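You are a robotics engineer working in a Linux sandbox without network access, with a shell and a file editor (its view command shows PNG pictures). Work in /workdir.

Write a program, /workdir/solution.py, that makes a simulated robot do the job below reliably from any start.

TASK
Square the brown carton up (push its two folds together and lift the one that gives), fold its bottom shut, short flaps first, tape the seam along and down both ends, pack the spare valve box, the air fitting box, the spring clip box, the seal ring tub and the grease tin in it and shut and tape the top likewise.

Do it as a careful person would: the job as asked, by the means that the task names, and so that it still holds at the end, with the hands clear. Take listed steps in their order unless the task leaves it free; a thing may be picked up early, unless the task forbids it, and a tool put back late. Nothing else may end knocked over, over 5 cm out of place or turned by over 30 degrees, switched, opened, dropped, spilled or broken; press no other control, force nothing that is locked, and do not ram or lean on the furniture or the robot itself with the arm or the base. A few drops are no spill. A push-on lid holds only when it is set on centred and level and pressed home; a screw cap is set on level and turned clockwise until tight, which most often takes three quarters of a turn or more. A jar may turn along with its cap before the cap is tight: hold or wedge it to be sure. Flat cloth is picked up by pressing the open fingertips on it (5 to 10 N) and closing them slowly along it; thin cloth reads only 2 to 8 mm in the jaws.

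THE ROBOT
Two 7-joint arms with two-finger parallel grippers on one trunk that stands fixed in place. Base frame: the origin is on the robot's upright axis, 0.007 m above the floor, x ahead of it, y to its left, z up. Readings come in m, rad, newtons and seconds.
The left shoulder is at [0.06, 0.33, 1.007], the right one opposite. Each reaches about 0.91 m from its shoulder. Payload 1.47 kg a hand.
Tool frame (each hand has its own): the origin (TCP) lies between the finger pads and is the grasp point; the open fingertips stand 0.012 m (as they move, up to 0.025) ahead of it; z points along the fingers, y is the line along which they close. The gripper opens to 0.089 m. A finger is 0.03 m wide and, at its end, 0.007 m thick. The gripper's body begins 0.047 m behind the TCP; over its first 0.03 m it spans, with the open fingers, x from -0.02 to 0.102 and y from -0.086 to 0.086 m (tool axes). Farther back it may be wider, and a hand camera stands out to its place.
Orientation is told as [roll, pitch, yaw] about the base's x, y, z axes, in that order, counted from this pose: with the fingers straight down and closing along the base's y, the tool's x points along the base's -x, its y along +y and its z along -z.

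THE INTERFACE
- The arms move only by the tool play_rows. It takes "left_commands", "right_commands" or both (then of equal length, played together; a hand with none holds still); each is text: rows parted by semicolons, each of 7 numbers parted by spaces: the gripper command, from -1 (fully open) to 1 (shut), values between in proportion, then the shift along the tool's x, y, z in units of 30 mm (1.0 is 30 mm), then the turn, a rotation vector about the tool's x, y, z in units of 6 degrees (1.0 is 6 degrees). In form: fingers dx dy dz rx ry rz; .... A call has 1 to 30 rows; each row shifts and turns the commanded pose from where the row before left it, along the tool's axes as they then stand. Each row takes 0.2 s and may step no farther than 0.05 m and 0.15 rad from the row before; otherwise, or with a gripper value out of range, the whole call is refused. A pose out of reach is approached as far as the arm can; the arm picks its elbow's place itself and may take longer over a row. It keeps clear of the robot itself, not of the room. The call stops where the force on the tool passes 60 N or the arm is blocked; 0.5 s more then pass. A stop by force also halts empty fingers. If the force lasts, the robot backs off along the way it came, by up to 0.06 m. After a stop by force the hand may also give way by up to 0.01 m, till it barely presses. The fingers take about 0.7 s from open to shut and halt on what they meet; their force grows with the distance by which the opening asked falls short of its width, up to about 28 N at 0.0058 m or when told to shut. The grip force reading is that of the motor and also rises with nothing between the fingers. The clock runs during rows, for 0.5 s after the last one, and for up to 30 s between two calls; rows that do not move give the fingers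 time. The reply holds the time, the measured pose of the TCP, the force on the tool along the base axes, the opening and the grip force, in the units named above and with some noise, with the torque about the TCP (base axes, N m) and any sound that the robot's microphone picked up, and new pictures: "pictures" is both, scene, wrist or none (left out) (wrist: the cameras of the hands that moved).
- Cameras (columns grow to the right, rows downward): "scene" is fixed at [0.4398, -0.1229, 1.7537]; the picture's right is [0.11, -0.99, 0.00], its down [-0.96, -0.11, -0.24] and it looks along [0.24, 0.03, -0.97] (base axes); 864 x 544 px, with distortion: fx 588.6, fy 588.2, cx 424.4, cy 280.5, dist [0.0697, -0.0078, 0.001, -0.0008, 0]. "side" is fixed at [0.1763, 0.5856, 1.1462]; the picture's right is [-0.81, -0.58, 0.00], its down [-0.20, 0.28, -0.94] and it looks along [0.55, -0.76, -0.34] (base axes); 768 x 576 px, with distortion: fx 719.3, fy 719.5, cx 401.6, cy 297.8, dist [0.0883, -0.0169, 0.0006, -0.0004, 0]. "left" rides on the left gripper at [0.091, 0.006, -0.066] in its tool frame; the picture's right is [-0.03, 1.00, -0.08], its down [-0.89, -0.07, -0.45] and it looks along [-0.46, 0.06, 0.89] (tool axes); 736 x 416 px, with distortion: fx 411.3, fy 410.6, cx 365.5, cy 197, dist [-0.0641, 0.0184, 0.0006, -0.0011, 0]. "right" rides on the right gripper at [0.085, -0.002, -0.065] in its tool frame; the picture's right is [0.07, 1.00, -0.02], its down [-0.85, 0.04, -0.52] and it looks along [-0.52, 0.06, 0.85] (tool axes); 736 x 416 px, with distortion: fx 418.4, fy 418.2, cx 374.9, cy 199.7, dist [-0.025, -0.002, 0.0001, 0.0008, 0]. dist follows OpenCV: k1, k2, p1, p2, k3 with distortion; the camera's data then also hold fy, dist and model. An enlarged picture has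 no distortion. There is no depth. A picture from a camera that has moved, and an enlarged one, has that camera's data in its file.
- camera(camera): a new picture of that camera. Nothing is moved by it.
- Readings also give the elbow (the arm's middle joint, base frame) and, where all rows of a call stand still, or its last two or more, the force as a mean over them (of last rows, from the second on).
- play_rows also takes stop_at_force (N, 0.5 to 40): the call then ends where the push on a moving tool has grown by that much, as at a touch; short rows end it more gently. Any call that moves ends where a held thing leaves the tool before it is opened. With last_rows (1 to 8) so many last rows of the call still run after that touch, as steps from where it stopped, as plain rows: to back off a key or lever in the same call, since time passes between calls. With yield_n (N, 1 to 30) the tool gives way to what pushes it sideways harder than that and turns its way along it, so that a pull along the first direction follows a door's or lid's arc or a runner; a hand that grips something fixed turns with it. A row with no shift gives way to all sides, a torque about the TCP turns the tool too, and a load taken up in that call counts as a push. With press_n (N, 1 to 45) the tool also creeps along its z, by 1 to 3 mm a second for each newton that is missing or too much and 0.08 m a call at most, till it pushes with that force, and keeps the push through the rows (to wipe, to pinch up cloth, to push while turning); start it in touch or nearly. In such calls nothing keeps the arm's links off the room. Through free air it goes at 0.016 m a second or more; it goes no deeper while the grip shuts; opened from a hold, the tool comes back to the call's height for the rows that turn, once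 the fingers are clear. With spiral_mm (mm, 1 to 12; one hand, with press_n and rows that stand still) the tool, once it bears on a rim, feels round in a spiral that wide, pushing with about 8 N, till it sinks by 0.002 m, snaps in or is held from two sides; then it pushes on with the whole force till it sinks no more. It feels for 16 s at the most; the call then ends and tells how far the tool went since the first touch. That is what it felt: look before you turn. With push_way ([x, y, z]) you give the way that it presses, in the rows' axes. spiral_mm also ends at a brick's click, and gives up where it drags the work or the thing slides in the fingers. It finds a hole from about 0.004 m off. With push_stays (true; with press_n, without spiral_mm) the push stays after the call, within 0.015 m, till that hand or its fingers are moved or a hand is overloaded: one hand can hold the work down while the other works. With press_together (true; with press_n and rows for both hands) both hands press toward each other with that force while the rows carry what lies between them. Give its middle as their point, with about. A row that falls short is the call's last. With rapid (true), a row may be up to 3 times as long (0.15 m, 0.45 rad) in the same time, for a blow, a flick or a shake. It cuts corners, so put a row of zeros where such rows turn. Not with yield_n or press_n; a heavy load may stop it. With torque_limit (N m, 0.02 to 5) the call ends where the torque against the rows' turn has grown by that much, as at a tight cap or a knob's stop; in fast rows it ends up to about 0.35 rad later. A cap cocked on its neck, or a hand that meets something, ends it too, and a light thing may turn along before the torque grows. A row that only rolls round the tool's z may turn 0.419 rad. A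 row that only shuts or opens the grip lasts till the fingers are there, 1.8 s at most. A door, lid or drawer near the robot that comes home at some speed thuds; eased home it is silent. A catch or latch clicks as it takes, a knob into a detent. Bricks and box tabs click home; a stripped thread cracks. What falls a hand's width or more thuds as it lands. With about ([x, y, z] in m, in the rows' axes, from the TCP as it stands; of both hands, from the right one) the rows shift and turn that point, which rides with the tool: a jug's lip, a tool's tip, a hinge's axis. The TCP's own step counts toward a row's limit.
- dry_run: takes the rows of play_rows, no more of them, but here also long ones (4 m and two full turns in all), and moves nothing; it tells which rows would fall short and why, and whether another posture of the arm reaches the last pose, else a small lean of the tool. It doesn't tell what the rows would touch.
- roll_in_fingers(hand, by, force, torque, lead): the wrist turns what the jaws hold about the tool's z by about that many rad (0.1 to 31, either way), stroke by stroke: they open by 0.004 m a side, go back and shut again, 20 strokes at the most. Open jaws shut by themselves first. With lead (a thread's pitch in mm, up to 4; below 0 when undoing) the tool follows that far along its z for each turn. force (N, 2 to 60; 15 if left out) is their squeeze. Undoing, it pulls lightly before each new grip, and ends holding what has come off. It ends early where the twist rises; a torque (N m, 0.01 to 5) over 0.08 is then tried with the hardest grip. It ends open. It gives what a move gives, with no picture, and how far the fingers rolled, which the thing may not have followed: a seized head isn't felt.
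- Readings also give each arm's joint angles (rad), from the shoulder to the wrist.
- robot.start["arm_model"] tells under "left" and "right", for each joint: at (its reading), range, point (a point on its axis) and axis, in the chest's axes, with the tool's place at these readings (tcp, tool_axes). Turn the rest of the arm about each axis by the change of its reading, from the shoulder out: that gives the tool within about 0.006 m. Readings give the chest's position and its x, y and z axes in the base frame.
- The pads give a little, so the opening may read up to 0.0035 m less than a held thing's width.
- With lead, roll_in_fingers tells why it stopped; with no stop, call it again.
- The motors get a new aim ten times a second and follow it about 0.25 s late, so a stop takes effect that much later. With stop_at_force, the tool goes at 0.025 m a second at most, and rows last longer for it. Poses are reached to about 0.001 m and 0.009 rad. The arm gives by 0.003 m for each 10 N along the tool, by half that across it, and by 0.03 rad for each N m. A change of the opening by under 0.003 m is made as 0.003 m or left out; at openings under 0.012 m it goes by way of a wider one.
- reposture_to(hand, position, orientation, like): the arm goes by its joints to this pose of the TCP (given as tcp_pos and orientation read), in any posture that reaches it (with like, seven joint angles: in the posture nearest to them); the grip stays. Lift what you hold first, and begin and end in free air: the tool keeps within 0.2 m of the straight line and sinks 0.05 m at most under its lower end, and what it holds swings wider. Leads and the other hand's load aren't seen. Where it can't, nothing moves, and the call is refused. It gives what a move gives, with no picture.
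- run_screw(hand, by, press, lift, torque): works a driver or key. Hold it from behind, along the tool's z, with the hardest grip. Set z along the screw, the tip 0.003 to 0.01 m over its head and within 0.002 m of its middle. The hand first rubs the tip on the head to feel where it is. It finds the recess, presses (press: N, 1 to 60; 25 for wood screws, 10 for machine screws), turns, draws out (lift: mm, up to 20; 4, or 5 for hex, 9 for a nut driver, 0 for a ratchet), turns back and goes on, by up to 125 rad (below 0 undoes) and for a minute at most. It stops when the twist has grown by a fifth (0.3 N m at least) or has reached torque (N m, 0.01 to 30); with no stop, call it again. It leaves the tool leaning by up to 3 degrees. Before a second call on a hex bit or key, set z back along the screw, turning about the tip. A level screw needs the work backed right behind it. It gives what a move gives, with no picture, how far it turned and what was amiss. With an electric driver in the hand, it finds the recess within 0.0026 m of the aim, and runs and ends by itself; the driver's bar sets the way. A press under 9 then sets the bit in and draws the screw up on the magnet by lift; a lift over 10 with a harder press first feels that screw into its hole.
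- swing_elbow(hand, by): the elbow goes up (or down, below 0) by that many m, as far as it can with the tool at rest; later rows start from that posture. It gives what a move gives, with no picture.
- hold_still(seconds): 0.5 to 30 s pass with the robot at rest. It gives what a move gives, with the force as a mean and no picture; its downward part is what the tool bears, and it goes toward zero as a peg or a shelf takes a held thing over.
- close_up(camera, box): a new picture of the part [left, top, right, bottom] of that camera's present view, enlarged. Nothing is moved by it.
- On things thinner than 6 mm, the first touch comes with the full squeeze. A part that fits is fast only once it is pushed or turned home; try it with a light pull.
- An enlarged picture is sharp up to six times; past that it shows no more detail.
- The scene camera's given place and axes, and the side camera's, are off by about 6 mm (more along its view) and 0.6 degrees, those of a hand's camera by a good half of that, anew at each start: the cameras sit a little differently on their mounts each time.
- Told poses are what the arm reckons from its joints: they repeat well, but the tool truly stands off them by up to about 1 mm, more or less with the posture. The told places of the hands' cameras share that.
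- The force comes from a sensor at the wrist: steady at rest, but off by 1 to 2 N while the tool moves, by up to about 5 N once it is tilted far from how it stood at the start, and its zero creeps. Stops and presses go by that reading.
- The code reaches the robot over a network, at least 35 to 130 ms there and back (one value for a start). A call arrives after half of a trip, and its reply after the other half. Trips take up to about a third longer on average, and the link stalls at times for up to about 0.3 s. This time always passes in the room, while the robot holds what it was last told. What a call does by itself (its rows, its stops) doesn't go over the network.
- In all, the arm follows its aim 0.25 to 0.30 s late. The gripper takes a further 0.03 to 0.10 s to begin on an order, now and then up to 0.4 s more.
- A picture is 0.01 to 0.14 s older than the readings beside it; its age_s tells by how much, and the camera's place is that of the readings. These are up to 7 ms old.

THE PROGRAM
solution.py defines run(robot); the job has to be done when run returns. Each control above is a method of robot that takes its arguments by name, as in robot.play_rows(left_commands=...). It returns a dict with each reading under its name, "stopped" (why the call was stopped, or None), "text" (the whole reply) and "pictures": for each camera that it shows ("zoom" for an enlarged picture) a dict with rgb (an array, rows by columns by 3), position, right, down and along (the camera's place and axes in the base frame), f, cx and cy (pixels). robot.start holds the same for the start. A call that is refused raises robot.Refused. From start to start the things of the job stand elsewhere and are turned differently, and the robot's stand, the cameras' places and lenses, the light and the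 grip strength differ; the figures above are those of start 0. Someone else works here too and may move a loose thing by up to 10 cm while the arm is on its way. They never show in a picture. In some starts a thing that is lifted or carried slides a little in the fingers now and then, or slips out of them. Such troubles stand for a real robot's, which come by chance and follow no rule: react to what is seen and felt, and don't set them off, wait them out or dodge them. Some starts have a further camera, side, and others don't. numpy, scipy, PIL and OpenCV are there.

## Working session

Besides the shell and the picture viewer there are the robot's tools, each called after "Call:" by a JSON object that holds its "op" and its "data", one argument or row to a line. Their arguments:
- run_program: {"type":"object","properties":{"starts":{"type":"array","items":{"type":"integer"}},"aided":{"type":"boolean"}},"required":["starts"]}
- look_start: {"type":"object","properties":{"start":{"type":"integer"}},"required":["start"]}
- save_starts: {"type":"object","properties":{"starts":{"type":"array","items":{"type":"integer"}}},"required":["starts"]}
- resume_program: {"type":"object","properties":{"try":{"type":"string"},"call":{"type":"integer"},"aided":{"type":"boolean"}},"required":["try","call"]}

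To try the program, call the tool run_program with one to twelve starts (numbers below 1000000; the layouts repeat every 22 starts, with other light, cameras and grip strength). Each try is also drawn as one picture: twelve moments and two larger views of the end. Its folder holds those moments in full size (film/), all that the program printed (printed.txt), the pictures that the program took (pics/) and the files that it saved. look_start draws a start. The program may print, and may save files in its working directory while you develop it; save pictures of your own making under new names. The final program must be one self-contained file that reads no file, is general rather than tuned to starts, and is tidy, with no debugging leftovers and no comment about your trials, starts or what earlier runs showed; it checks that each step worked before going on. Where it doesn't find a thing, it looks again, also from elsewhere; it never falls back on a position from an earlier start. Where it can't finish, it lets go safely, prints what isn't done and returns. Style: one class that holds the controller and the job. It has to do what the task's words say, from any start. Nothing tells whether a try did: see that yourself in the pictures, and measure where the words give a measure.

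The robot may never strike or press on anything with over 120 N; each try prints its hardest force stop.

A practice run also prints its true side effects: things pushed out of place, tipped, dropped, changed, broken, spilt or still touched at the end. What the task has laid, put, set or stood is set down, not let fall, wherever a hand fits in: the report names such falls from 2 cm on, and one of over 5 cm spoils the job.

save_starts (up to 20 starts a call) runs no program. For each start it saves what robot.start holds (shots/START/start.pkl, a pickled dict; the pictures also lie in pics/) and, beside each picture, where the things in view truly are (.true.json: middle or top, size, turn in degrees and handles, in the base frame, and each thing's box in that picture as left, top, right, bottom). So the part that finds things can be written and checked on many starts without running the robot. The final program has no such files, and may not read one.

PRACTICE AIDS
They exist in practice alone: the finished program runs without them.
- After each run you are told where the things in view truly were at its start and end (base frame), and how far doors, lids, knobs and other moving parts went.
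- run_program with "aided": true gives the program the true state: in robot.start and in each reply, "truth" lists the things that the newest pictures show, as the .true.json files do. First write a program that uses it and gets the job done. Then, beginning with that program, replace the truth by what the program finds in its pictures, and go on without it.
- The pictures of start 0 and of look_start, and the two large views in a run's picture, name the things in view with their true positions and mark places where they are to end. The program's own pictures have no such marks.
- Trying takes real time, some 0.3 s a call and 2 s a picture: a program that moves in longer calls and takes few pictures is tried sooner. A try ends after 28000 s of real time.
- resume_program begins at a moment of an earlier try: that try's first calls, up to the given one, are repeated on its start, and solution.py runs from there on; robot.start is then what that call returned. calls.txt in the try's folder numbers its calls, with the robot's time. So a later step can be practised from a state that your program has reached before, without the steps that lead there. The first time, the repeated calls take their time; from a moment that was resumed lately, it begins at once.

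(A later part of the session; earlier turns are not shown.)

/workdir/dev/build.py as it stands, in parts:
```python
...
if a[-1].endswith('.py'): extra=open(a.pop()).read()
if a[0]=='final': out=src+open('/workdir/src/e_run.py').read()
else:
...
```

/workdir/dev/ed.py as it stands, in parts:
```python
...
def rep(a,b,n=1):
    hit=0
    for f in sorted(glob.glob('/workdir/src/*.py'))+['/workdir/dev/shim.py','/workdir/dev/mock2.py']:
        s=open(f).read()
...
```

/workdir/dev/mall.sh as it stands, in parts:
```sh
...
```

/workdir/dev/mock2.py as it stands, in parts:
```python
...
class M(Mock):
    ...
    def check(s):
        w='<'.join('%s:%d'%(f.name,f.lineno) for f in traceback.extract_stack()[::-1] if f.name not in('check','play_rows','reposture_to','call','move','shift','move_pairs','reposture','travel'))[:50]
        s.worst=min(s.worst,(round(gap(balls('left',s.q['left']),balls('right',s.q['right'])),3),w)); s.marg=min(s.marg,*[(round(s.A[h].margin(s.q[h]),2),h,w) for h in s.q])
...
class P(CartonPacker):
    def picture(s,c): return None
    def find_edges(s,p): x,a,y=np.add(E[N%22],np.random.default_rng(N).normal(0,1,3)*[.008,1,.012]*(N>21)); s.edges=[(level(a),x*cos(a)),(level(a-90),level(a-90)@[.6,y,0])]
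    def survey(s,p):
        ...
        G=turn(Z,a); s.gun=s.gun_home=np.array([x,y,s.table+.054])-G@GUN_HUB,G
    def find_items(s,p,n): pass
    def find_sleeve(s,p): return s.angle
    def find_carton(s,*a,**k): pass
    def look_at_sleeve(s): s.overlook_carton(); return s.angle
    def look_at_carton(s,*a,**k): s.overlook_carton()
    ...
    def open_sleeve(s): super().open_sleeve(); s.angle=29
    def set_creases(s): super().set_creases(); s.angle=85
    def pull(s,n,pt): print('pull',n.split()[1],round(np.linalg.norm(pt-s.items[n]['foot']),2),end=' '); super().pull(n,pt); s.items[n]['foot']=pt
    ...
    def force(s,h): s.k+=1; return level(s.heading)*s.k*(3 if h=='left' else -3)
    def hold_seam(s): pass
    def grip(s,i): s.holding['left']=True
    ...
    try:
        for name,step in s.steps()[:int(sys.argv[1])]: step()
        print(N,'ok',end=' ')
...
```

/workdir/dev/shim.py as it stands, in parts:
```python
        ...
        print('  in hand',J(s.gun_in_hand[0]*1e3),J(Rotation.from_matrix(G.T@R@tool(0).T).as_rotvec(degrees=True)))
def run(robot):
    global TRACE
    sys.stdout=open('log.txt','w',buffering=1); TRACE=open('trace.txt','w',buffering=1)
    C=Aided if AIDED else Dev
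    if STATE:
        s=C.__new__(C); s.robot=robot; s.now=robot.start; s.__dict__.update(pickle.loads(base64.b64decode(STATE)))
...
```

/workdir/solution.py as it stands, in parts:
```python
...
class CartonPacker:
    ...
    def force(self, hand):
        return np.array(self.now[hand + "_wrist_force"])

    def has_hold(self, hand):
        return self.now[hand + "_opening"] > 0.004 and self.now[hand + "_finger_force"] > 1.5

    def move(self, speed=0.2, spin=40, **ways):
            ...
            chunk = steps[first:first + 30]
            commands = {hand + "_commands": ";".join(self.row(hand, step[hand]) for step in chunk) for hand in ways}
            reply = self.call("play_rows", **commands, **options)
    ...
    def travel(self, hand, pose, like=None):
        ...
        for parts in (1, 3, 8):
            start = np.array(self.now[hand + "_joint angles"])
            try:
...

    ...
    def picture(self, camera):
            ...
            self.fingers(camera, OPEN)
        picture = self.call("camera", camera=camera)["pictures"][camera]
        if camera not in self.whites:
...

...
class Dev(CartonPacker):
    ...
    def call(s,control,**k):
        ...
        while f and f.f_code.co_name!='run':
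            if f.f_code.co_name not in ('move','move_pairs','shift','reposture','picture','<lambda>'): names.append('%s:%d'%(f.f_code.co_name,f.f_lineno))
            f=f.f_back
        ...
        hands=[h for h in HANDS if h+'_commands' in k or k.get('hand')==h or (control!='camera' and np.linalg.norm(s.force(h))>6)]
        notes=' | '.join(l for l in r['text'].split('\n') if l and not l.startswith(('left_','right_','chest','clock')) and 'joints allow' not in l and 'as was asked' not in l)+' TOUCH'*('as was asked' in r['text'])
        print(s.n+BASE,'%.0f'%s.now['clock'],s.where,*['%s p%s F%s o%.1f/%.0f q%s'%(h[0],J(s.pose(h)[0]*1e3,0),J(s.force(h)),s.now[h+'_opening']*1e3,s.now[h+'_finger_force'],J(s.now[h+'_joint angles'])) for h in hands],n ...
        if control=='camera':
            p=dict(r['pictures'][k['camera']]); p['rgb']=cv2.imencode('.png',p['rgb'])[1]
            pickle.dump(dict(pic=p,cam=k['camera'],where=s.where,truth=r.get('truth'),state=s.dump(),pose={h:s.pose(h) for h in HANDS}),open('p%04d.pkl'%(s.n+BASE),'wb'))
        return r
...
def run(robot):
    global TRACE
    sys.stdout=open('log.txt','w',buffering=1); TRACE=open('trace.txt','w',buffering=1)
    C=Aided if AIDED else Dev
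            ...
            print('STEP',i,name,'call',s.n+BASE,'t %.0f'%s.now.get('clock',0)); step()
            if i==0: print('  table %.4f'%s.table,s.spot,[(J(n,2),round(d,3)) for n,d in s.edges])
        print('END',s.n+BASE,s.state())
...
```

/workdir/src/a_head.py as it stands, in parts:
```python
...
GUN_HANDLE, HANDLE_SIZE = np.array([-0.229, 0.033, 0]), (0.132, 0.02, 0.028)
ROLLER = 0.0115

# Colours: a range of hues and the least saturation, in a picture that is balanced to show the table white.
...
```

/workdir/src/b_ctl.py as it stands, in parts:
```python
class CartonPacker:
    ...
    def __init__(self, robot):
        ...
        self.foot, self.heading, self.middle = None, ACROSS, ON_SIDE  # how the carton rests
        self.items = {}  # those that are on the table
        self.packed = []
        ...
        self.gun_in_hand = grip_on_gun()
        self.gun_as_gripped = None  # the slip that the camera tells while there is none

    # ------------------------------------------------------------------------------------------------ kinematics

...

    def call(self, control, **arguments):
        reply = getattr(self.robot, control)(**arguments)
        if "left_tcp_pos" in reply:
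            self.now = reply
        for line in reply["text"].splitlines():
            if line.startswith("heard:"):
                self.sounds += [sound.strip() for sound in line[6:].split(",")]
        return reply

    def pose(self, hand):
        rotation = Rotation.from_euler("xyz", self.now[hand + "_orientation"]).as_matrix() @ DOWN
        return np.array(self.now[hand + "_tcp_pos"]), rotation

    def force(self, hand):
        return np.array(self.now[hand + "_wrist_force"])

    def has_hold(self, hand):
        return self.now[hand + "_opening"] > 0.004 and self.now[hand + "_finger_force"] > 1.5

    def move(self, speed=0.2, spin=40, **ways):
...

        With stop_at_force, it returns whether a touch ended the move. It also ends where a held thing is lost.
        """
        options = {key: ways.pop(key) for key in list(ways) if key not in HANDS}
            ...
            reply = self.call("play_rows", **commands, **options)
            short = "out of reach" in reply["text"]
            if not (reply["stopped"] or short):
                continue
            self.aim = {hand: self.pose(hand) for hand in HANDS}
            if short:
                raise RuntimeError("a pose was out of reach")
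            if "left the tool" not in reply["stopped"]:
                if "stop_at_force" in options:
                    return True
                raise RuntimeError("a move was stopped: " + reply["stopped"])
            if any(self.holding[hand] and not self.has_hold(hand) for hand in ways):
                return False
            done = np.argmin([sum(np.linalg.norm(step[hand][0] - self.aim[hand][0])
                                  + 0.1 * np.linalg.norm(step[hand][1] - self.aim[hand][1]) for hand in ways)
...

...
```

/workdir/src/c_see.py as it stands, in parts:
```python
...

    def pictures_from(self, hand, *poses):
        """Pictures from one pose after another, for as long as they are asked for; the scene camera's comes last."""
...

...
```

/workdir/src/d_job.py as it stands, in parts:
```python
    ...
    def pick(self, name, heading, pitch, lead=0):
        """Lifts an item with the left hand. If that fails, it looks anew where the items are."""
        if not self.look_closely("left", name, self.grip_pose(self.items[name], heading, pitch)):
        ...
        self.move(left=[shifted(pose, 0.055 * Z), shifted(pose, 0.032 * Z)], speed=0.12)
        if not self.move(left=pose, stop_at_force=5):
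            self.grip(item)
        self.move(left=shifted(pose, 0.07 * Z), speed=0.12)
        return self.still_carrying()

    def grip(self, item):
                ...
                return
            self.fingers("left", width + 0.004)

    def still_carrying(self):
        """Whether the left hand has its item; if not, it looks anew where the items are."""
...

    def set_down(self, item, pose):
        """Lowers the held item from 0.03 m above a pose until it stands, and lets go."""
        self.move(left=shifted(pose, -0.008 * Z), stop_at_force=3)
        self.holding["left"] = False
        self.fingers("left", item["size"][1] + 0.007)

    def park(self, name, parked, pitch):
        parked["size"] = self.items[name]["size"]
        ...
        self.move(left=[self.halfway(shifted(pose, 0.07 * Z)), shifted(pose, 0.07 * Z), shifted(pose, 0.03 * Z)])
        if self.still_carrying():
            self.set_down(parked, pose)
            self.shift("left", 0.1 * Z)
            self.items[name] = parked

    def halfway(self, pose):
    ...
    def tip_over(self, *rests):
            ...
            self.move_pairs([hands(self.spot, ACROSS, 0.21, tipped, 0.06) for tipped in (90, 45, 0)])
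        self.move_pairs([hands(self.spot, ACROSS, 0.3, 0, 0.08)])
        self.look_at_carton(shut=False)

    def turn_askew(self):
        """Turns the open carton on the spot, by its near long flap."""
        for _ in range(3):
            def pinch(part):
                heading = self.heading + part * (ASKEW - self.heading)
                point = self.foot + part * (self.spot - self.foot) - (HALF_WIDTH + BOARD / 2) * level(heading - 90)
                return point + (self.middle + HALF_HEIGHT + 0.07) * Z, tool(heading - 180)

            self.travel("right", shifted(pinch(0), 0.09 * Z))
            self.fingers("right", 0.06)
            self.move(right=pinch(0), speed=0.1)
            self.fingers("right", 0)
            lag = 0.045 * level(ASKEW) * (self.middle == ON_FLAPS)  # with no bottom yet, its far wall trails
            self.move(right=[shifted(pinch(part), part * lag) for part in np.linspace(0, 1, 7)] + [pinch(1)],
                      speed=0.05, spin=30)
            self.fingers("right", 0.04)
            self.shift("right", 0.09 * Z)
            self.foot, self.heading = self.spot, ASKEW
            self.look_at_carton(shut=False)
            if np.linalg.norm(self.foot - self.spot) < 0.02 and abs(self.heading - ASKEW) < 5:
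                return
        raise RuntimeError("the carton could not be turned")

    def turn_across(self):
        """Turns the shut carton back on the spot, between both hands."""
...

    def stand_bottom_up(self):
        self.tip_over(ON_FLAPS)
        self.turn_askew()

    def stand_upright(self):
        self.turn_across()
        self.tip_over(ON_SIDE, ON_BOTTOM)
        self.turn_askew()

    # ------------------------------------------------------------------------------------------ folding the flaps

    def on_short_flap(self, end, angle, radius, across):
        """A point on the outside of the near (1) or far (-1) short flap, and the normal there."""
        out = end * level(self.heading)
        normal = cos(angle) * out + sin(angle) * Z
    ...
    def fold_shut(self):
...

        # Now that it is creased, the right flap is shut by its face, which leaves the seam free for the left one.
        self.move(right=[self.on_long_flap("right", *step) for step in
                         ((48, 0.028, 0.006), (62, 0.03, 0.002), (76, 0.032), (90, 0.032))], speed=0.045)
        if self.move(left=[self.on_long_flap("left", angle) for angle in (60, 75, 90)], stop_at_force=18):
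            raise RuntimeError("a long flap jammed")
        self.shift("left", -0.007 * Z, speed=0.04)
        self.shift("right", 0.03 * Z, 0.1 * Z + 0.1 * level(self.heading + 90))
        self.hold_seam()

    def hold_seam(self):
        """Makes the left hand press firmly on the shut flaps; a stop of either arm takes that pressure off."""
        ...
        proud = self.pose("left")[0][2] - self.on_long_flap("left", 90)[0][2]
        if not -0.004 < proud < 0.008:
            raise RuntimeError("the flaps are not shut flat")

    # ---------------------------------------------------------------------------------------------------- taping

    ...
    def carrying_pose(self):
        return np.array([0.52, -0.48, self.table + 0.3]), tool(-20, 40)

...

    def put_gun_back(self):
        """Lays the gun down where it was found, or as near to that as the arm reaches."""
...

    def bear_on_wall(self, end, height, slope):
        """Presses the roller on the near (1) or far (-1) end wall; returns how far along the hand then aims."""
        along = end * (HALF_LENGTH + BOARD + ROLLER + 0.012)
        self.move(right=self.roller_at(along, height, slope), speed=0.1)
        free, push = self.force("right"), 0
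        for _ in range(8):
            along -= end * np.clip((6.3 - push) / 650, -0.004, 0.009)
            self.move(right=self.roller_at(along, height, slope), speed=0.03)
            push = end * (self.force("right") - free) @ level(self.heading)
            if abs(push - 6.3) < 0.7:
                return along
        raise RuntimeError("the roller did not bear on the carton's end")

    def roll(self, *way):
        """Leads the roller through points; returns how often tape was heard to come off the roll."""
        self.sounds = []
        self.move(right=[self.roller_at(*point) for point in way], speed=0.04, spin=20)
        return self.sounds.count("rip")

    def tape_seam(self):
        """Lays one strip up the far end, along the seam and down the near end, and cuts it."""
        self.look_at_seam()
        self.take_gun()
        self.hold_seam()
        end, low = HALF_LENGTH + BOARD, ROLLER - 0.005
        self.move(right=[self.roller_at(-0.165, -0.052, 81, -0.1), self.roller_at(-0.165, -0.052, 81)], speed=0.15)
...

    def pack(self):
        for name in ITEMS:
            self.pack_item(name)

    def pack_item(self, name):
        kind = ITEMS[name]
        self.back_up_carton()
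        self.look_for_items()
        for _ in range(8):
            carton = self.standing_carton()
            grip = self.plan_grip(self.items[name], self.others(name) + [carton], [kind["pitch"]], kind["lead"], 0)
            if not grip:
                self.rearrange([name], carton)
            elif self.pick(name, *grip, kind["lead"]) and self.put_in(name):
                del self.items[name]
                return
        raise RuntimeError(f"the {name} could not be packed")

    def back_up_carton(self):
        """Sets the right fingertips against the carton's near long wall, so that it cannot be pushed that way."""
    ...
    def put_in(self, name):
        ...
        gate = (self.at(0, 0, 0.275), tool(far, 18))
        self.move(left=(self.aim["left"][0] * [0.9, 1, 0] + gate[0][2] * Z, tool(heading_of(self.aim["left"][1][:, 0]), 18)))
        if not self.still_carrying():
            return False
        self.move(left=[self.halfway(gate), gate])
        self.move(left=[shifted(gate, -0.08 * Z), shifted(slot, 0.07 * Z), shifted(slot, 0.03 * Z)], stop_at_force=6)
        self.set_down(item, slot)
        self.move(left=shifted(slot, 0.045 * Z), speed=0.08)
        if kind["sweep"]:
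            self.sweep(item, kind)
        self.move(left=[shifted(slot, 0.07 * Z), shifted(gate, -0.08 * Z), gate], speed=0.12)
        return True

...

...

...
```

```bash
cd /workdir && cat > /tmp/e1.py <<'EOF'
import sys; sys.path.insert(0,'dev')
from ed import rep,redef
rep('''        With stop_at_force, it returns whether a touch ended the move. It also ends where a held thing is lost.
''','''        With stop_at_force, it returns whether a touch ended the move.
''')
rep('''            short = "out of reach" in reply["text"]
            if not (reply["stopped"] or short):
                continue
            self.aim = {hand: self.pose(hand) for hand in HANDS}
            if short:
                raise RuntimeError("a pose was out of reach")
            if "left the tool" not in reply["stopped"]:
                if "stop_at_force" in options:
                    return True
                raise RuntimeError("a move was stopped: " + reply["stopped"])
            if any(self.holding[hand] and not self.has_hold(hand) for hand in ways):
                return False
''','''            if "out of reach" in reply["text"]:
                raise RuntimeError("a pose was out of reach")
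            if not reply["stopped"]:
                continue
            if "left the tool" not in reply["stopped"]:
                if "stop_at_force" in options:
                    return True
                raise RuntimeError("a move was stopped: " + reply["stopped"])
''')
redef('call','''
    def call(self, control, **arguments):
        """Uses one of the robot's controls, takes in its reply, and checks that nothing held is lost."""
        reply = getattr(self.robot, control)(**arguments)
        if "left_tcp_pos" in reply:
            self.now = reply
        if reply["stopped"] or "out of reach" in reply["text"]:
            self.aim = {hand: self.pose(hand) for hand in HANDS}
        for line in reply["text"].splitlines():
            if line.startswith("heard:"):
                self.sounds += [sound.strip() for sound in line[6:].split(",")]
        for hand in HANDS:
            if self.holding[hand] and not self.has_hold(hand):
                self.holding[hand] = False
                self.aim[hand] = self.pose(hand)
                raise RuntimeError(f"what the {hand} hand held has slipped out")
        return reply
''')
redef('still_carrying','')
rep('''        """Lifts an item with the left hand. If that fails, it looks anew where the items are."""''','''        """Lifts an item with the left hand, unless it is no longer where it was; returns whether it did."""''')
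rep('''        if not self.move(left=pose, stop_at_force=5):
            self.grip(item)
        self.move(left=shifted(pose, 0.07 * Z), speed=0.12)
        return self.still_carrying()
''','''        if self.move(left=pose, stop_at_force=5):
            raise RuntimeError(f"the fingers do not get round the {name}")
        self.grip(item)
        self.move(left=shifted(pose, 0.07 * Z), speed=0.12)
        return True
''')
rep('''            self.fingers("left", width + 0.004)
''','''            self.fingers("left", width + 0.004)
        raise RuntimeError("an item was not felt between the fingers")
''')
rep('''        if self.still_carrying():
            self.set_down(parked, pose)
            self.shift("left", 0.1 * Z)
            self.items[name] = parked
''','''        self.set_down(parked, pose)
        self.shift("left", 0.1 * Z)
        self.items[name] = parked
''')
redef('set_down','''
    def set_down(self, item, pose):
        """Lowers the held item to a pose, or until it stands, and lets go."""
        self.move(left=shifted(pose, -0.008 * Z), stop_at_force=3)
        self.holding["left"] = False
        self.fingers("left", item["size"][1] + 0.007)
''')
redef('bear_on_wall','''
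    def bear_on_wall(self, end, height, slope):
        """Presses the roller on the near (1) or far (-1) end wall; returns how far along the hand then aims."""
        along = end * (HALF_LENGTH + BOARD + ROLLER + 0.012)
        self.move(right=self.roller_at(along, height, slope), speed=0.1)
        self.gun_weight, push = self.force("right"), 0
        for _ in range(8):
            along -= end * np.clip((6.5 - push) / ROLLER_STIFFNESS, -0.004, 0.01)
            self.move(right=self.roller_at(along, height, slope), speed=0.03)
            push = end * (self.force("right") - self.gun_weight) @ level(self.heading)
            if abs(push - 6.5) < 0.8:
                return along
        raise RuntimeError("the roller did not bear on the carton's end")

    def roll_on_seam(self, height, *stops):
        """Rolls from stop to stop, each an along and a slope, and keeps up the push; returns the height aimed at."""
        for along, slope in stops:
            for _ in range(5):
                self.roll((along, height, slope))
                push = (self.force("right") - self.gun_weight)[2]
                height = max(height + np.clip((push - 8.5) / ROLLER_STIFFNESS, -0.006, 0.003), -0.015)
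                if push > 6:
                    break
        return height
''')
redef('roll','''
    def roll(self, *way):
        self.move(right=[self.roller_at(*point) for point in way], speed=0.04, spin=20)
''')
redef('tape_seam','''
    def lay_strip(self):
        """Lays one strip up the far end, along the seam and down the near end, and cuts it."""
        end = HALF_LENGTH + BOARD
        self.travel("right", self.roller_at(-0.16, 0.02, 81, -0.14), POSTURE_TAPE)
        self.measure_gun_in_hand()
        self.hold_seam()
        self.move(right=[self.roller_at(-0.165, -0.052, 81, -0.1), self.roller_at(-0.165, -0.052, 81)], speed=0.15)
        far = self.bear_on_wall(-1, -0.052, 81)
        self.roll((far, -0.01, 76), (-end - 0.007, 0, 74), (-end - 0.003, 0.006, 73))
        height = self.roll_on_seam(0.005, (-end + 0.008, 73), (-0.075, 73), (-0.025, 73))

        # Tape and roller hold the flaps now; the left hand makes way, and then steadies the carton from the side.
        pin = placed(self.at(0, 0.025, self.middle + HALF_HEIGHT), tool(90, -30))
        lifted = shifted(self.aim["left"], 0.06 * Z + 0.01 * level(self.heading))
        self.seam_held = False
        self.move(left=[lifted, shifted(lifted, 0.12 * level(self.heading - 90)), shifted(pin, 0.05 * Z + 0.16 * Y)])
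        self.roll_on_seam(height, (0.02, 66), (0.07, 58), (end - 0.008, 42))
        self.move(left=shifted(pin, 0.025 * Z))
        self.move(left=shifted(pin, -0.012 * Z), speed=0.04)
        self.roll((end, ROLLER, 40), (end + 0.02, ROLLER, 40))
        near = self.bear_on_wall(1, -0.012, 39)
        self.roll((near, -0.053, 39))

        # Raising the handle brings the blade to the wall.
        self.sounds = []
        for slope in (44, 48, 51, 54):
            self.roll((near + 0.003, -0.053, slope))
            if "snap" in self.sounds:
                break
        self.move(right=[self.roller_at(0.165, -0.05, 45), self.roller_at(0.165, 0.04, 50), self.roller_at(0.12, 0.1, 50, -0.03)],
                  left=[self.aim["left"], shifted(pin, 0.05 * Z), shifted(pin, 0.1 * Z + 0.15 * Y)], speed=0.13)

    def tape_seam(self):
        """Tapes the seam; once more if the tape is not seen all along."""
        for _ in range(4):
            if not self.seam_held:
                if self.tape_is_laid():
                    return
                self.shut_long_flaps()
            self.look_at_seam()
            self.take_gun()
            self.lay_strip()
            self.put_gun_back()
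        raise RuntimeError("the tape does not lie all along the seam and down both ends")

    def tidy_gun(self):
        """Puts the gun back if it is not where it belongs."""
        self.look_for_gun()
        (origin, axes), (home, home_axes) = self.gun, self.place_for_gun()
        if (np.linalg.norm(origin - home + (axes - home_axes) @ GUN_MIDDLE) > 0.02
                or abs(wrap(heading_of(axes[:, 0]) - heading_of(home_axes[:, 0]))) > 10):
            self.take_gun()
            self.put_gun_back()
''')
redef('put_gun_back','''
    def place_for_gun(self):
        """The pose in which the gun was found, or the nearest to it that the arm reaches."""
        home, axes = self.gun_home
        middle = home + axes @ GUN_MIDDLE
        nearer = -level(self.bearing("right", middle))
        choices = itertools.product(np.arange(0, 0.2, 0.01), range(-60, 61, 6))
        for distance, twist in sorted(choices, key=lambda choice: np.hypot((choice[0] / 0.04) ** 2, (choice[1] / 25) ** 2)):
            rotation = turn(Z, twist) @ axes
            place = middle + distance * nearer - rotation @ GUN_MIDDLE, rotation
            if self.within_reach("right", shifted(self.holding_gun(place), 0.05 * Z)):
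                return place
        raise RuntimeError("the tape gun's place is out of reach")

    def put_gun_back(self):
        pose = self.holding_gun(self.place_for_gun())
        self.travel("right", self.carrying_pose())
        self.move(right=[shifted(pose, 0.12 * Z - 0.05 * X), shifted(pose, 0.035 * Z)], speed=0.15)
        self.move(right=shifted(pose, 0.001 * Z), speed=0.03)
        self.holding["right"] = False
        self.fingers("right", 0.05)
        self.shift("right", 0.05 * Z, 0.08 * Z - 0.04 * X)
''')
rep('np.array([0.52, -0.48, self.table + 0.3]), tool(-20, 40)','np.array([0.6, -0.5, self.table + 0.27]), tool(-20, 40)')
rep('''ROLLER = 0.0115
''','''ROLLER, ROLLER_STIFFNESS = 0.0115, 700.0  # its radius, and the N/m with which it presses while the gun is held
''')
rep('''        self.gun_as_gripped = None  # the slip that the camera tells while there is none
''','''        self.gun_as_gripped = None  # the slip that the camera tells while there is none
        self.gun_weight = None  # the force that the wrist reads while the gun touches nothing
''')
rep('''        self.items = {}  # those''','''        self.seam_held = False  # whether the left hand keeps the flaps down
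        self.items = {}  # those''')
rep('''
        # Now that it is creased, the right flap is shut by its face, which leaves the seam free for the left one.
        self.move(right=[self.on_long_flap("right", *step) for step in
                         ((48, 0.028, 0.006), (62, 0.03, 0.002), (76, 0.032), (90, 0.032))], speed=0.045)
        if self.move(left=[self.on_long_flap("left", angle) for angle in (60, 75, 90)], stop_at_force=18):
            raise RuntimeError("a long flap jammed")
        self.shift("left", -0.007 * Z, speed=0.04)
        self.shift("right", 0.03 * Z, 0.1 * Z + 0.1 * level(self.heading + 90))
        self.hold_seam()
''','''        self.close_seam()

    def shut_long_flaps(self):
        """Shuts the long flaps anew, which have been folded before."""
        for hand in HANDS[::-1]:
            self.travel(hand, shifted(self.on_long_flap(hand, 10, 0.01, 0.01), 0.05 * Z))
            self.opening[hand] = 0
            self.move(**{hand: [self.on_long_flap(hand, angle, 0.01, 0.005) for angle in (10, 30, 50)]}, speed=0.06)
        self.close_seam()

    def close_seam(self):
        """Shuts the right long flap by its face, which leaves the seam free for the left hand and its flap."""
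        self.move(right=[self.on_long_flap("right", *step) for step in
                         ((48, 0.028, 0.006), (62, 0.03, 0.002), (76, 0.032), (90, 0.032))], speed=0.045)
        if self.move(left=[self.on_long_flap("left", angle) for angle in (60, 75, 90)], stop_at_force=18):
            raise RuntimeError("a long flap jammed")
        self.shift("left", -0.007 * Z, speed=0.04)
        self.shift("right", 0.03 * Z, 0.1 * Z + 0.1 * level(self.heading + 90))
        self.hold_seam()
''')
rep('''            raise RuntimeError("the flaps are not shut flat")
''','''            raise RuntimeError("the flaps are not shut flat")
        self.seam_held = True
''')
rep('if not -0.004 < proud < 0.008:','if not -0.007 < proud < 0.008:')
redef('pack','''
    def pack(self):
        """Packs the items that are left, while the right hand backs the carton."""
        for name in ITEMS:
            if name not in self.packed:
                self.look_for_items()
                self.pack_item(name)
        self.leave_carton()
        self.look_at_carton(shut=False)
''')
redef('pack_item','''
    def pack_item(self, name):
        kind, carton = ITEMS[name], self.standing_carton()
        for _ in range(8):
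            grip = self.plan_grip(self.items[name], self.others(name) + [carton], [kind["pitch"]], kind["lead"], 0)
            if not grip:
                self.leave_carton()
                self.rearrange([name], carton)
                continue
            self.back_up_carton()
            if self.pick(name, *grip, kind["lead"]):
                self.put_in(name)
                return
        raise RuntimeError(f"the {name} could not be packed")
''')
redef('back_up_carton','''
    def backing_pose(self):
        """The pose in which the right fingertips lie against the carton's near long wall."""
        return placed(self.at(0, -HALF_WIDTH - BOARD - 0.001, 0.08), tool(self.heading - 90, 60), np.array([0.0145, 0, 0.012]))

    def backs_carton(self):
        return np.linalg.norm(self.aim["right"][0] - self.backing_pose()[0]) < 0.02

    def back_up_carton(self):
        """Sets the right hand against the carton, so that it cannot be pushed that way."""
        away, pose = level(self.heading - 90), self.backing_pose()
        if not self.backs_carton():
            self.travel("right", shifted(pose, 0.17 * Z - 0.06 * away))
            self.opening["right"] = OPEN
            self.move(right=shifted(pose, -0.03 * away))
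        self.move(right=pose, speed=0.04)

    def leave_carton(self):
        if self.backs_carton():
            self.shift("right", -0.06 * level(self.heading - 90), 0.17 * Z)
''')
redef('clear_carton','')
rep('''        self.move(left=(self.aim["left"][0] * [0.9, 1, 0] + gate[0][2] * Z, tool(heading_of(self.aim["left"][1][:, 0]), 18)))
        if not self.still_carrying():
            return False
        self.move(left=[self.halfway(gate), gate])
        self.move(left=[shifted(gate, -0.08 * Z), shifted(slot, 0.07 * Z), shifted(slot, 0.03 * Z)], stop_at_force=6)
        self.set_down(item, slot)
''','''        self.move(left=(self.aim["left"][0] * [0.9, 1, 0] + gate[0][2] * Z, tool(heading_of(self.aim["left"][1][:, 0]), 18)))
        self.move(left=[self.halfway(gate), gate])
        self.move(left=[shifted(gate, -0.08 * Z), shifted(slot, 0.07 * Z), shifted(slot, 0.055 * Z)], speed=0.1)
        self.set_down(item, slot)
        self.packed.append(name)
        del self.items[name]
''')
rep('''shifted(gate, -0.08 * Z), gate], speed=0.12)
        return True
''','''shifted(gate, -0.08 * Z), gate], speed=0.12)
''')
redef('steps','''
    def steps(self):
        """The steps of the job, each with how often it may be begun."""
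        return [("find the things", self.get_bearings, 2),
                ("make room", self.make_room, 6),
                ("square the carton up", self.square_up, 3),
                ("stand it bottom up", self.stand_bottom_up, 3),
                ("fold the bottom shut", self.fold_shut, 1),
                ("tape the bottom", self.tape_seam, 4),
                ("stand it upright", self.stand_upright, 3),
                ("pack the items", self.pack, 8),
                ("fold the top shut", self.fold_shut, 1),
                ("tape the top", self.tape_seam, 4),
                ("put the tape gun back", self.tidy_gun, 3)]

    def persist(self, step, tries):
        """Does a step; where that fails, the hands let go, and it is begun anew."""
        for _ in range(tries - 1):
            try:
                return step()
            except RuntimeError:
                self.let_go("right")
                if not self.seam_held:
                    self.let_go("left")
        return step()

    def let_go(self, hand):
        """Sets down what a hand holds, and takes the hand up and away."""
        if hand == "left" and self.holding[hand]:
            self.shift(hand, (self.table - self.aim[hand][0][2]) * Z, stop_at_force=3)
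            self.holding[hand] = False
            self.fingers(hand, self.now["left_opening"] + 0.012)
        ways = [shifted(self.aim[hand], rise * Z) for rise in np.arange(0, self.table + 0.34 - self.aim[hand][0][2], 0.02)]
        self.move(**{hand: [pose for pose in ways if self.within_reach(hand, pose)][-1:]}, speed=0.12)
        if self.holding[hand]:
            self.shift(hand, 0.08 * Z - 0.03 * X)
            self.put_gun_back()
        self.rest(hand)

    def do_job(self):
        steps = self.steps()
        for done, (_, step, tries) in enumerate(steps):
            try:
                self.persist(step, tries)
            except (RuntimeError, self.robot.Refused) as error:
                print(f"Stopped: {error}. Not done:", "; ".join(name for name, *_ in steps[done:]))
                break
        for hand in HANDS[::-1]:
            try:
                self.let_go(hand)
            except (RuntimeError, self.robot.Refused) as error:
                print(f"The {hand} hand is not clear: {error}.")
''')
redef('stand_bottom_up','''
    def stand_bottom_up(self):
        if self.middle == ON_SIDE:
            self.square_up()
            self.tip_over(ON_FLAPS)
        self.turn_askew()
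''')
redef('stand_upright','''
    def stand_upright(self):
        if self.middle == ON_FLAPS:
            self.turn_across()
            self.tip_over(ON_SIDE, ON_BOTTOM)
        elif self.middle == ON_SIDE:
            self.look_at_sleeve()
            self.tip_over(ON_BOTTOM)
        self.turn_askew()
''')
rep('''        self.move_pairs([hands(self.spot, ACROSS, 0.3, 0, 0.08)])
        self.look_at_carton(shut=False)
''','''        self.move_pairs([hands(self.spot, ACROSS, 0.3, 0, 0.08)])
''')
redef('turn_askew','''
    def turn_askew(self):
        """Turns the open carton on the spot, by its near long flap."""
        def pinch(part):
            heading = self.heading + part * (ASKEW - self.heading)
            point = self.foot + part * (self.spot - self.foot) - (HALF_WIDTH + BOARD / 2) * level(heading - 90)
            return point + (self.middle + HALF_HEIGHT + 0.07) * Z, tool(heading - 180)

        for _ in range(4):
            self.look_at_carton(shut=False)
            if np.linalg.norm(self.foot - self.spot) < 0.02 and abs(self.heading - ASKEW) < 5:
                return
            self.travel("right", shifted(pinch(0), 0.09 * Z))
            self.fingers("right", 0.06)
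            self.move(right=pinch(0), speed=0.1)
            self.fingers("right", 0)
            lag = 0.045 * level(ASKEW) * (self.middle == ON_FLAPS)  # with no bottom yet, its far wall trails
            self.move(right=[shifted(pinch(part), part * lag) for part in np.linspace(0, 1, 7)] + [pinch(1)],
                      speed=0.05, spin=30)
            self.fingers("right", 0.04)
            self.shift("right", 0.09 * Z)
            self.foot, self.heading = self.spot, ASKEW
        raise RuntimeError("the carton could not be turned")
''')
open('src/e_run.py','w').write('''

def run(robot):
    CartonPacker(robot).do_job()
''')
EOF
python3 /tmp/e1.py; tail -c 300 src/d_job.py | cat -A | tail -3; python3 - <<'EOF'
import pickle,glob
f=sorted(glob.glob('/workdir/runs/046_start17/p*.pkl'))
d=pickle.load(open(f[-3],'rb'))
for t in d['truth']: print(t)
EOF
```

```text
                self.let_go(hand)$
            except (RuntimeError, self.robot.Refused) as error:$
                print(f"The {hand} hand is not clear: {error}.")$
{'name': 'brown carton', 'centre': [0.708, 0.028, 0.804], 'size': [0.24, 0.101, 0.004], 'yaw': -29.0, 'tilt': 90, 'foot_top_z': [0.754, 0.855]}
{'name': 'spare valve box', 'centre': [0.587, -0.075, 0.778], 'size': [0.094, 0.046, 0.038], 'yaw': 151.0, 'tilt': 0, 'foot_top_z': [0.759, 0.797]}
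{'name': 'brown carton inside', 'top': [0.665, -0.048, 0.76], 'size': [0.228, 0.158], 'yaw': -29.0}
{'name': 'air fitting box', 'centre': [0.737, -0.05, 0.776], 'size': [0.074, 0.049, 0.034], 'yaw': -175.0, 'tilt': 0, 'foot_top_z': [0.759, 0.793]}
{'name': 'spring clip box', 'centre': [0.709, -0.126, 0.774], 'size': [0.079, 0.044, 0.03], 'yaw': -179.0, 'tilt': 0, 'foot_top_z': [0.759, 0.789]}
{'name': 'seal ring tub', 'centre': [0.659, -0.036, 0.776], 'size': [0.049, 0.049, 0.041], 'yaw': -109.0, 'tilt': 0, 'foot_top_z': [0.756, 0.797]}
{'name': 'grease tin', 'centre': [0.607, 0.001, 0.775], 'size': [0.052, 0.052, 0.031], 'yaw': 126.0, 'tilt': 0, 'foot_top_z': [0.759, 0.791]}
{'name': 'brown carton back top flap', 'centre': [0.646, -0.087, 0.855], 'handles': [[0.663, -0.057, 0.855]], 'moves': 'turns', 'axis': [-0.87, 0.49, 0.0], 'pivot': [0.624, -0.125, 0.855], 'now': 89.8, 'shut_open': [90.0, 0.0]}
{'name': 'brown carton left top flap', 'centre': [0.598, -0.009, 0.851], 'handles': [[0.628, -0.026, 0.851]], 'moves': 'turns', 'axis': [0.48, 0.88, 0.0], 'pivot': [0.56, 0.011, 0.851], 'now': 90.0, 'shut_open': [90.0, 0.0]}
{'name': 'brown carton front top flap', 'centre': [0.686, -0.01, 0.855], 'handles': [[0.669, -0.04, 0.855]], 'moves': 'turns', 'axis': [0.87, -0.49, 0.0], 'pivot': [0.708, 0.028, 0.855], 'now': 90.3, 'shut_open': [90.0, 0.0]}
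{'name': 'brown carton right top flap', 'centre': [0.734, -0.088, 0.851], 'handles': [[0.704, -0.071, 0.851]], 'moves': 'turns', 'axis': [-0.48, -0.88, 0.0], 'pivot': [0.772, -0.108, 0.851], 'now': 90.0, 'shut_open': [90.0, 0.0]}
```

```bash
cd /workdir && python3 - <<'EOF'
import pickle,glob,numpy as np
for r in sorted(glob.glob('/workdir/runs/046_*')):
    fs=sorted(glob.glob(r+'/p*.pkl')); tz=None; out=[]
    for f in fs:
        d=pickle.load(open(f,'rb')); T={t['name']:t for t in d['truth'] or []}
        if tz is None and 'grease tin' in T: tz=np.mean([T[n]['foot_top_z'][0] for n in T if 'box' in n or 'tin' in n or 'tub' in n])
        if 'look_at_seam' in d['where']:
            out.append([(n.replace('brown carton ','')[:7],round((t['pivot'][2]-tz)*1e3,1),t['now']) for n,t in T.items() if 'flap' in n and t['pivot'][2]-tz>.05 and ('front' in n or 'left' in n)]+[np.round((np.array(T['brown carton']['foot_top_z'])-tz)*1e3,1).tolist()]); est=d['state']['table']
    print(r[-7:],'table err %.1f'%((est-tz)*1e3),str(out).replace('np.float64',''))
EOF
```

```text
start11 table err 1.3 [[('left bo', (184.0), 90.0), ('front b', (188.0), 90.3), ('left to', (90.0), 0.0), ('front t', (86.0), 1.2), [86.0, 187.0]], [('left to', (100.0), 90.0), ('front t', (104.0), 90.3), [2.0, 103.0]]]
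start13 table err 1.0 [[('left bo', (184.0), 90.0), ('front b', (187.0), 90.3), ('left to', (90.0), 0.0), ('front t', (86.0), 2.0), [86.0, 187.0]], [('left to', (100.0), 90.0), ('front t', (103.0), 90.3), [2.0, 103.0]]]
start14 table err 0.3 [[('left bo', (183.0), 90.0), ('front b', (187.0), 90.3), ('left to', (90.0), -0.0), ('front t', (86.0), 0.2), [86.0, 187.0]], [('left to', (99.0), 90.0), ('front t', (103.0), 90.3), [2.0, 103.0]]]
start17 table err 2.1 [[('left bo', (183.0), 90.0), ('front b', (187.0), 90.3), ('left to', (90.0), 0.0), ('front t', (86.0), 0.8), [86.0, 187.0]], [('left to', (99.0), 90.0), ('front t', (103.0), 90.3), [2.0, 103.0]]]
start20 table err 0.9 [[('left bo', (183.0), 90.0), ('front b', (187.0), 90.3), ('left to', (90.0), 0.0), ('front t', (86.0), 0.8), [86.0, 187.0]], [('left to', (99.0), 90.0), ('front t', (103.0), 90.3), [2.0, 103.0]]]
_start5 table err -0.3 [[('left bo', (183.0), 90.0), ('front b', (187.0), 90.3), ('left to', (89.0), 0.0), ('front t', (86.0), 0.3), [86.0, 187.0]], [('left to', (99.0), 90.0), ('front t', (103.0), 90.3), [2.0, 103.0]]]
_start7 table err 0.3 [[('left bo', (183.0), 90.0), ('front b', (187.0), 90.3), ('left to', (89.0), 0.0), ('front t', (85.0), 0.3), [86.0, 187.0]], [('left to', (99.0), 90.0), ('front t', (103.0), 90.3), [1.0, 103.0]]]
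_start8 table err -2.7 []
```

```bash
cd /workdir && cat > /tmp/e1.py <<'EOF'
import sys; sys.path.insert(0,'dev')
from ed import rep,redef
rep('HALF_HEIGHT = 0.052 ','HALF_HEIGHT = 0.0505 ')
rep('SHORT_DROP = 0.0045','SHORT_DROP = 0.004')
rep('0.0886, 0.1355, 0.0538','0.0886, 0.1365, 0.0525')
rep('else ON_FLAPS - 0.001)','else ON_FLAPS - 0.002)')
rep('''            self.square_up()
            self.tip_over(ON_FLAPS)''','''            self.square_up()
            self.tip_over(ON_FLAPS)''')
rep('''                ("square the carton up", self.square_up, 3),
                ("stand it bottom up", self.stand_bottom_up, 3),''','''                ("square the carton up", self.stand_bottom_up, 4),''')
rep('''if reply["stopped"] or "out of reach" in reply["text"]:''','''if reply.get("stopped") or "out of reach" in reply["text"]:''')
EOF
python3 /tmp/e1.py
cat > dev/shim.py <<'EOF'


import sys, pickle, traceback
np.set_printoptions(precision=4,suppress=True,linewidth=200)
J=lambda v,k=1:'['+' '.join('%.*f'%(k,x) for x in v)+']'
class Spy:
    def __init__(s,robot): s.r=robot; s.start=robot.start; s.Refused=robot.Refused; s.n=0; s.seen={}; s.last=robot.start
    def __getattr__(s,control):
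        def go(**k):
            P=s.P
            try: r=getattr(s.r,control)(**k); s.n+=1
            except s.Refused as e: s.n+=1; print(s.n,'REFUSED',str(e)[:250],k.get('like'),file=TRACE); raise
            f=sys._getframe(2); names=[]
            while f and f.f_code.co_name not in('persist','do_job','w'):
                if f.f_code.co_name not in ('move','move_pairs','shift','reposture','picture','<lambda>','pictures_from','<genexpr>','overlook_carton'): names.append('%s:%d'%(f.f_code.co_name,f.f_lineno))
                f=f.f_back
            where='<'.join(names[:3])
            for t in r.get('truth',[]): s.seen[t['name']]=t
            if 'left_tcp_pos' in r: s.last=r
            L=s.last; A=np.array
            hands=[h for h in HANDS if h+'_commands' in k or k.get('hand')==h or (control!='camera' and np.linalg.norm(L[h+'_wrist_force'])>6)]
            notes=' | '.join(l for l in r['text'].split('\n') if l and not l.startswith(('left_','right_','chest','clock')) and 'joints allow' not in l and 'as was asked' not in l)+' TOUCH'*('as was asked' in r['text'])
            print(s.n,'%.0f'%L['clock'],where,*['%s p%s F%s o%.1f/%.0f q%s'%(h[0],J(A(L[h+'_tcp_pos'])*1e3,0),J(L[h+'_wrist_force']),L[h+'_opening']*1e3,L[h+'_finger_force'],J(L[h+'_joint angles'])) for h in hands],notes[:140] if control!='camera' else k['camera'],file=TRACE)
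            if control=='camera':
                p=dict(r['pictures'][k['camera']]); p['rgb']=cv2.imencode('.png',p['rgb'])[1]
                pickle.dump(dict(pic=p,cam=k['camera'],where=where,truth=r.get('truth'),state={k:v for k,v in P.__dict__.items() if k not in ('robot','now','dbg','dbg0')},pose={h:P.pose(h) for h in HANDS}),open('p%04d.pkl'%s.n,'wb'))
            return r
        return go
class Dev(CartonPacker):
    def T(s,n): return next((t for t in s.now.get('truth',[]) if t['name']==n),None)
    def log(s,*a): print(' ',s.robot.n,*a)
    def state(s): return {t['name'].replace('brown carton ','').replace(' flap','').replace(' bottom','B').replace(' top','T'):t['now'] for t in s.now.get('truth',[]) if abs(t.get('now',0))>1}
    def persist(s,step,tries):
        s.k=getattr(s,'k',-1)+1
        if s.k>LAST: return
        print('STEP',s.k,step.__name__,'call',s.robot.n,'t %.0f'%s.now['clock'])
        def w():
            try: return step()
            except Exception as e:
                print('!',s.robot.n,str(e)[:90] if isinstance(e,RuntimeError) else repr(e),'<'.join(['%s:%d'%(f.name,f.lineno) for f in traceback.extract_tb(e.__traceback__) if f.name not in('move','call','w','move_pairs','shift','reposture')][::-1][:3]))
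                for c in ('scene','side'):
                    try: s.robot.camera(camera=c)
                    except Exception: pass
                raise
        super().persist(w,tries)
        if s.k==0: s.log('table %.4f'%s.table,s.spot,[(round(heading_of(n)),round(float(d),3)) for n,d in s.edges])
        if s.k==len(s.steps())-1: print('END',s.robot.n,'t %.0f'%s.now['clock'])
    def find_item(s,p,n):
        r=super().find_item(p,n); t=s.T(n)
        if not r: s.log('no',n)
        elif t and np.linalg.norm(r['foot'][:2]-t['centre'][:2])>.005: s.log('item err',n,J((r['foot'][:2]-t['centre'][:2])*1e3))
        return r
    def find_sleeve(s,*p):
        a=super().find_sleeve(*p); s.log('sleeve',a and '%.1f'%a,J(s.foot[:2]*1e3,0),'%.1f share %.2f'%(s.heading,s.dbg[0]),s.state()); return a
    def find_carton(s,p,shut):
        f,h=s.foot,s.heading; a=super().find_carton(p,shut); t=s.T('brown carton inside')
        s.log('carton',a and '%.1f'%a,'moved',J((s.foot-f)[:2]*1e3),'%.1f share %.2f'%(s.heading-h,s.dbg[0]),*(['err',J((s.foot[:2]-t['top'][:2])*1e3),'%.1f'%(wrap(2*(s.heading-t['yaw']))/2)] if t else [])); return a
    def shows_tape(s,*a):
        r=super().shows_tape(*a); s.log('tape',r,J(s.dbg,2)); return r
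    def find_gun_in_hand(s,p):
        r=super().find_gun_in_hand(p); s.log('inhand',r is not None and J(r*[1e3,1e3,1e3,1])); return r
    def find_gun(s,p):
        r=super().find_gun(p); s.log('gun',r and (J((r[0]+r[1]@GUN_MIDDLE)[:2]*1e3,0),round(heading_of(r[1][:,0])),round(r[1][2,2]))); return r
def run(robot):
    global TRACE
    sys.stdout=open('log.txt','w',buffering=1); TRACE=open('trace.txt','w',buffering=1)
    spy=Spy(robot); spy.P=Dev(spy); spy.P.do_job()
EOF
cat > dev/build.py <<'EOF'
"""build.py final | build.py dev [last] [extra.py]"""
import sys,glob
src=''.join(open(f).read() for f in sorted(glob.glob('/workdir/src/[a-d]_*.py')))
a=sys.argv[1:]; extra=''
if a[-1].endswith('.py'): extra=open(a.pop()).read()
if a[0]=='final': out=''.join(l for l in src.splitlines(True) if 'self.dbg' not in l)+open('/workdir/src/e_run.py').read()
else: out=src+open('/workdir/dev/shim.py').read()+'LAST=%d\n'%(int(a[1]) if len(a)>1 else 99)
out+=extra
open('/workdir/solution.py','w').write(out); compile(out,'s','exec')
EOF
python3 - <<'EOF'
s=open('/workdir/dev/mock2.py').read()
a=s.index('    def picture(s,c)'); b=s.index('    def find_edges')
s=s[:a]+'''    def picture(s,c,**k): return None
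    def calibrate(s,h):
        if h=='left': s.survey(None)
'''+s[b:]
a=s.index('    def find_items'); b=s.index('    def set_creases')
s=s[:a]+'''    def find_item(s,p,n): return dict(s.items[n],size=np.array(s.items[n]['size']))
    def find_sleeve(s,*p): return s.angle
    def find_carton(s,*a,**k): return 0
    def find_gun(s,p): return s.gun
    def find_gun_in_hand(s,p): return np.array([0,0,0,7.*s.holding['right']])
    def shows_tape(s,*a): return True
    def has_hold(s,h): return True
    def drag(s,h,top,e,way):
        super().drag(h,top,e,way)
        if e>.15: s.foot=s.foot+way; print('dragcarton',end=' ')
    def put_gun_back(s): super().put_gun_back(); s.gun=s.place_for_gun()
    def open_sleeve(s):
        a=s.plan_clasp(); super().open_sleeve(); print('clasp',a,end=' ')
        if a==0: s.angle=29
'''+s[b:]
s=s.replace('def hold_seam(s): pass','def hold_seam(s): s.seam_held=True\n    def roll_on_seam(s,h,*st):\n        for a,sl in st: s.roll((a,h,sl))\n        return h')
s=s.replace('for name,step in s.steps()[:int(sys.argv[1])]: step()','for name,step,_ in s.steps()[:int(sys.argv[1])]: step()\n        for h in HANDS: s.let_go(h)')
open('/workdir/dev/mock2.py','w').write(s)
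EOF
time dev/mall.sh 99
```

```text
pull valve 0.08 clasp 0 0 ok t 613 cpu 2 parks 3 0.011 0.48
pull ring 0.09 clasp -0.04 clasp 0 2 ok t 649 cpu 2 parks 4 0.012 0.45
clasp -0.04 clasp 0 4 ok t 621 cpu 2 parks 3 0.014 0.47
pull valve 0.13 clasp -0.1 clasp 0 6 ok t 634 cpu 2 parks 3 0.012 0.45
pull fitting 0.04 clasp -0.04 clasp 0 pullgun pullgun 8 ok t 655 cpu 2 parks 3 0.014 0.45
clasp -0.04 clasp 0    !jump left 3 [-1.34 -0.24  1.81  2.33 -0.94 -0.22  1.08] [-0.78 -0.07  1.29  2.31 -1.13 -0.06  1.17]
   !jump left 4 [-0.78 -0.07  1.29  2.31 -1.13 -0.06  1.17] [ 0.08 -0.14  0.5   2.4  -0.61 -0.01  0.7 ]
10 ok t 641 cpu 2 parks 5 0.014 0.51
clasp 0 12 ok t 590 cpu 2 parks 2 0.012 0.46
pull valve 0.2 clasp -0.04 clasp 0 14 ok t 647 cpu 2 parks 4 0.007 0.31
clasp -0.07 clasp 0 16 ok t 646 cpu 2 parks 5 0.007 0.46
clasp -0.04 clasp 0 18 ok t 618 cpu 2 parks 3 0.011 0.39
pull clip 0.12 clasp 0 20 ok t 598 cpu 2 parks 2 0.007 0.47
clasp -0.04 clasp 0 1 ok t 630 cpu 2 parks 4 0.007 0.24
pull clip 0.14 clasp 0 3 ok t 627 cpu 2 parks 4 0.009 0.46
clasp 0    !jump left 4 [-0.22  0.11  0.7   2.19 -1.41  0.01  1.33] [-0.19 -0.04  0.71  2.32 -0.66 -0.03  0.68]
    right hand out of reach row 9 err 0.024 q [ 0.26  0.01  0.26  2.24 -0.72 -0.04  3.03]
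5 FAIL tape the top a pose was out of reach ['tape_seam:1427', 'lay_strip:1402', 'roll_on_seam:58', 'roll:61'] t 556 cpu 1 parks 3 0.01 0.05 right roll:1384<roll:61<roll_on_seam:58<lay_strip
clasp -0.1 clasp 0 7 ok t 633 cpu 2 parks 4 0.009 0.46
pull valve 0.22 clasp -0.1 clasp 0    !jump left 4 [-0.39 -0.04  0.93  2.3  -1.18 -0.01  1.21] [ 0.09 -0.14  0.5   2.39 -0.6   0.01  0.7 ]
9 ok t 651 cpu 2 parks 4 0.007 0.5
pull clip 0.15 clasp -0.1 clasp 0 pullgun pullgun 11 ok t 684 cpu 2 parks 5 0.012 0.46
clasp -0.04 clasp 0 13 ok t 632 cpu 2 parks 4 0.009 0.45
clasp -0.1 clasp 0    !jump left 1 [ 0.07  0.11  0.45  2.17 -1.31  0.02  1.27] [ 0.03 -0.01  0.5   2.27 -0.81  0.01  0.82]
   !jump left 3 [-1.4  -0.19  1.89  2.37 -0.68 -0.22  0.8 ] [-0.79 -0.08  1.29  2.35 -0.89 -0.09  0.93]
   !jump left 4 [-0.79 -0.08  1.29  2.35 -0.89 -0.09  0.93] [ 0.12 -0.13  0.45  2.4  -0.5  -0.02  0.57]
15 ok t 619 cpu 2 parks 3 0.011 0.42
pull clip 0.07 clasp 0    !jump left 2 [-0.05  0.08  0.56  2.19 -1.04  0.02  1.  ] [-0.05 -0.03  0.61  2.27 -0.47  0.03  0.51]
pullgun pullgun pullgun     right hand out of reach row 8 err 0.008 q [-0.    0.01  0.53  2.26 -0.66 -0.05  3.03]
17 FAIL tape the top a pose was out of reach ['tape_seam:1427', 'lay_strip:1402', 'roll_on_seam:58', 'roll:61'] t 603 cpu 2 parks 3 0.01 0.21
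clasp -0.04 clasp 0 19 ok t 617 cpu 2 parks 3 0.007 0.05 right roll:1384<roll:61<lay_strip:1407<tape_seam:1427<<m
clasp 0 21 ok t 603 cpu 2 parks 3 0.007 0.45
real	0m21.040s
user	0m38.598s
sys	0m0.455s
```

```bash
cd /workdir && python3 dev/build.py dev && cat > dev/sum.sh <<'EOF'
#!/bin/bash
# sum.sh run : one line per start
cd /workdir; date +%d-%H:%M; for d in $(ls -d runs/$1* | sort -V); do echo "== ${d#*start} $(grep STEP $d/log.txt | tail -1 | cut -d' ' -f2) $(grep ^END $d/log.txt)"; grep "^Stopped\|^The \|^!" $d/log.txt | sed 's/Not done.*//' | cut -c1-170; done
EOF
```

```text
(no output)
```

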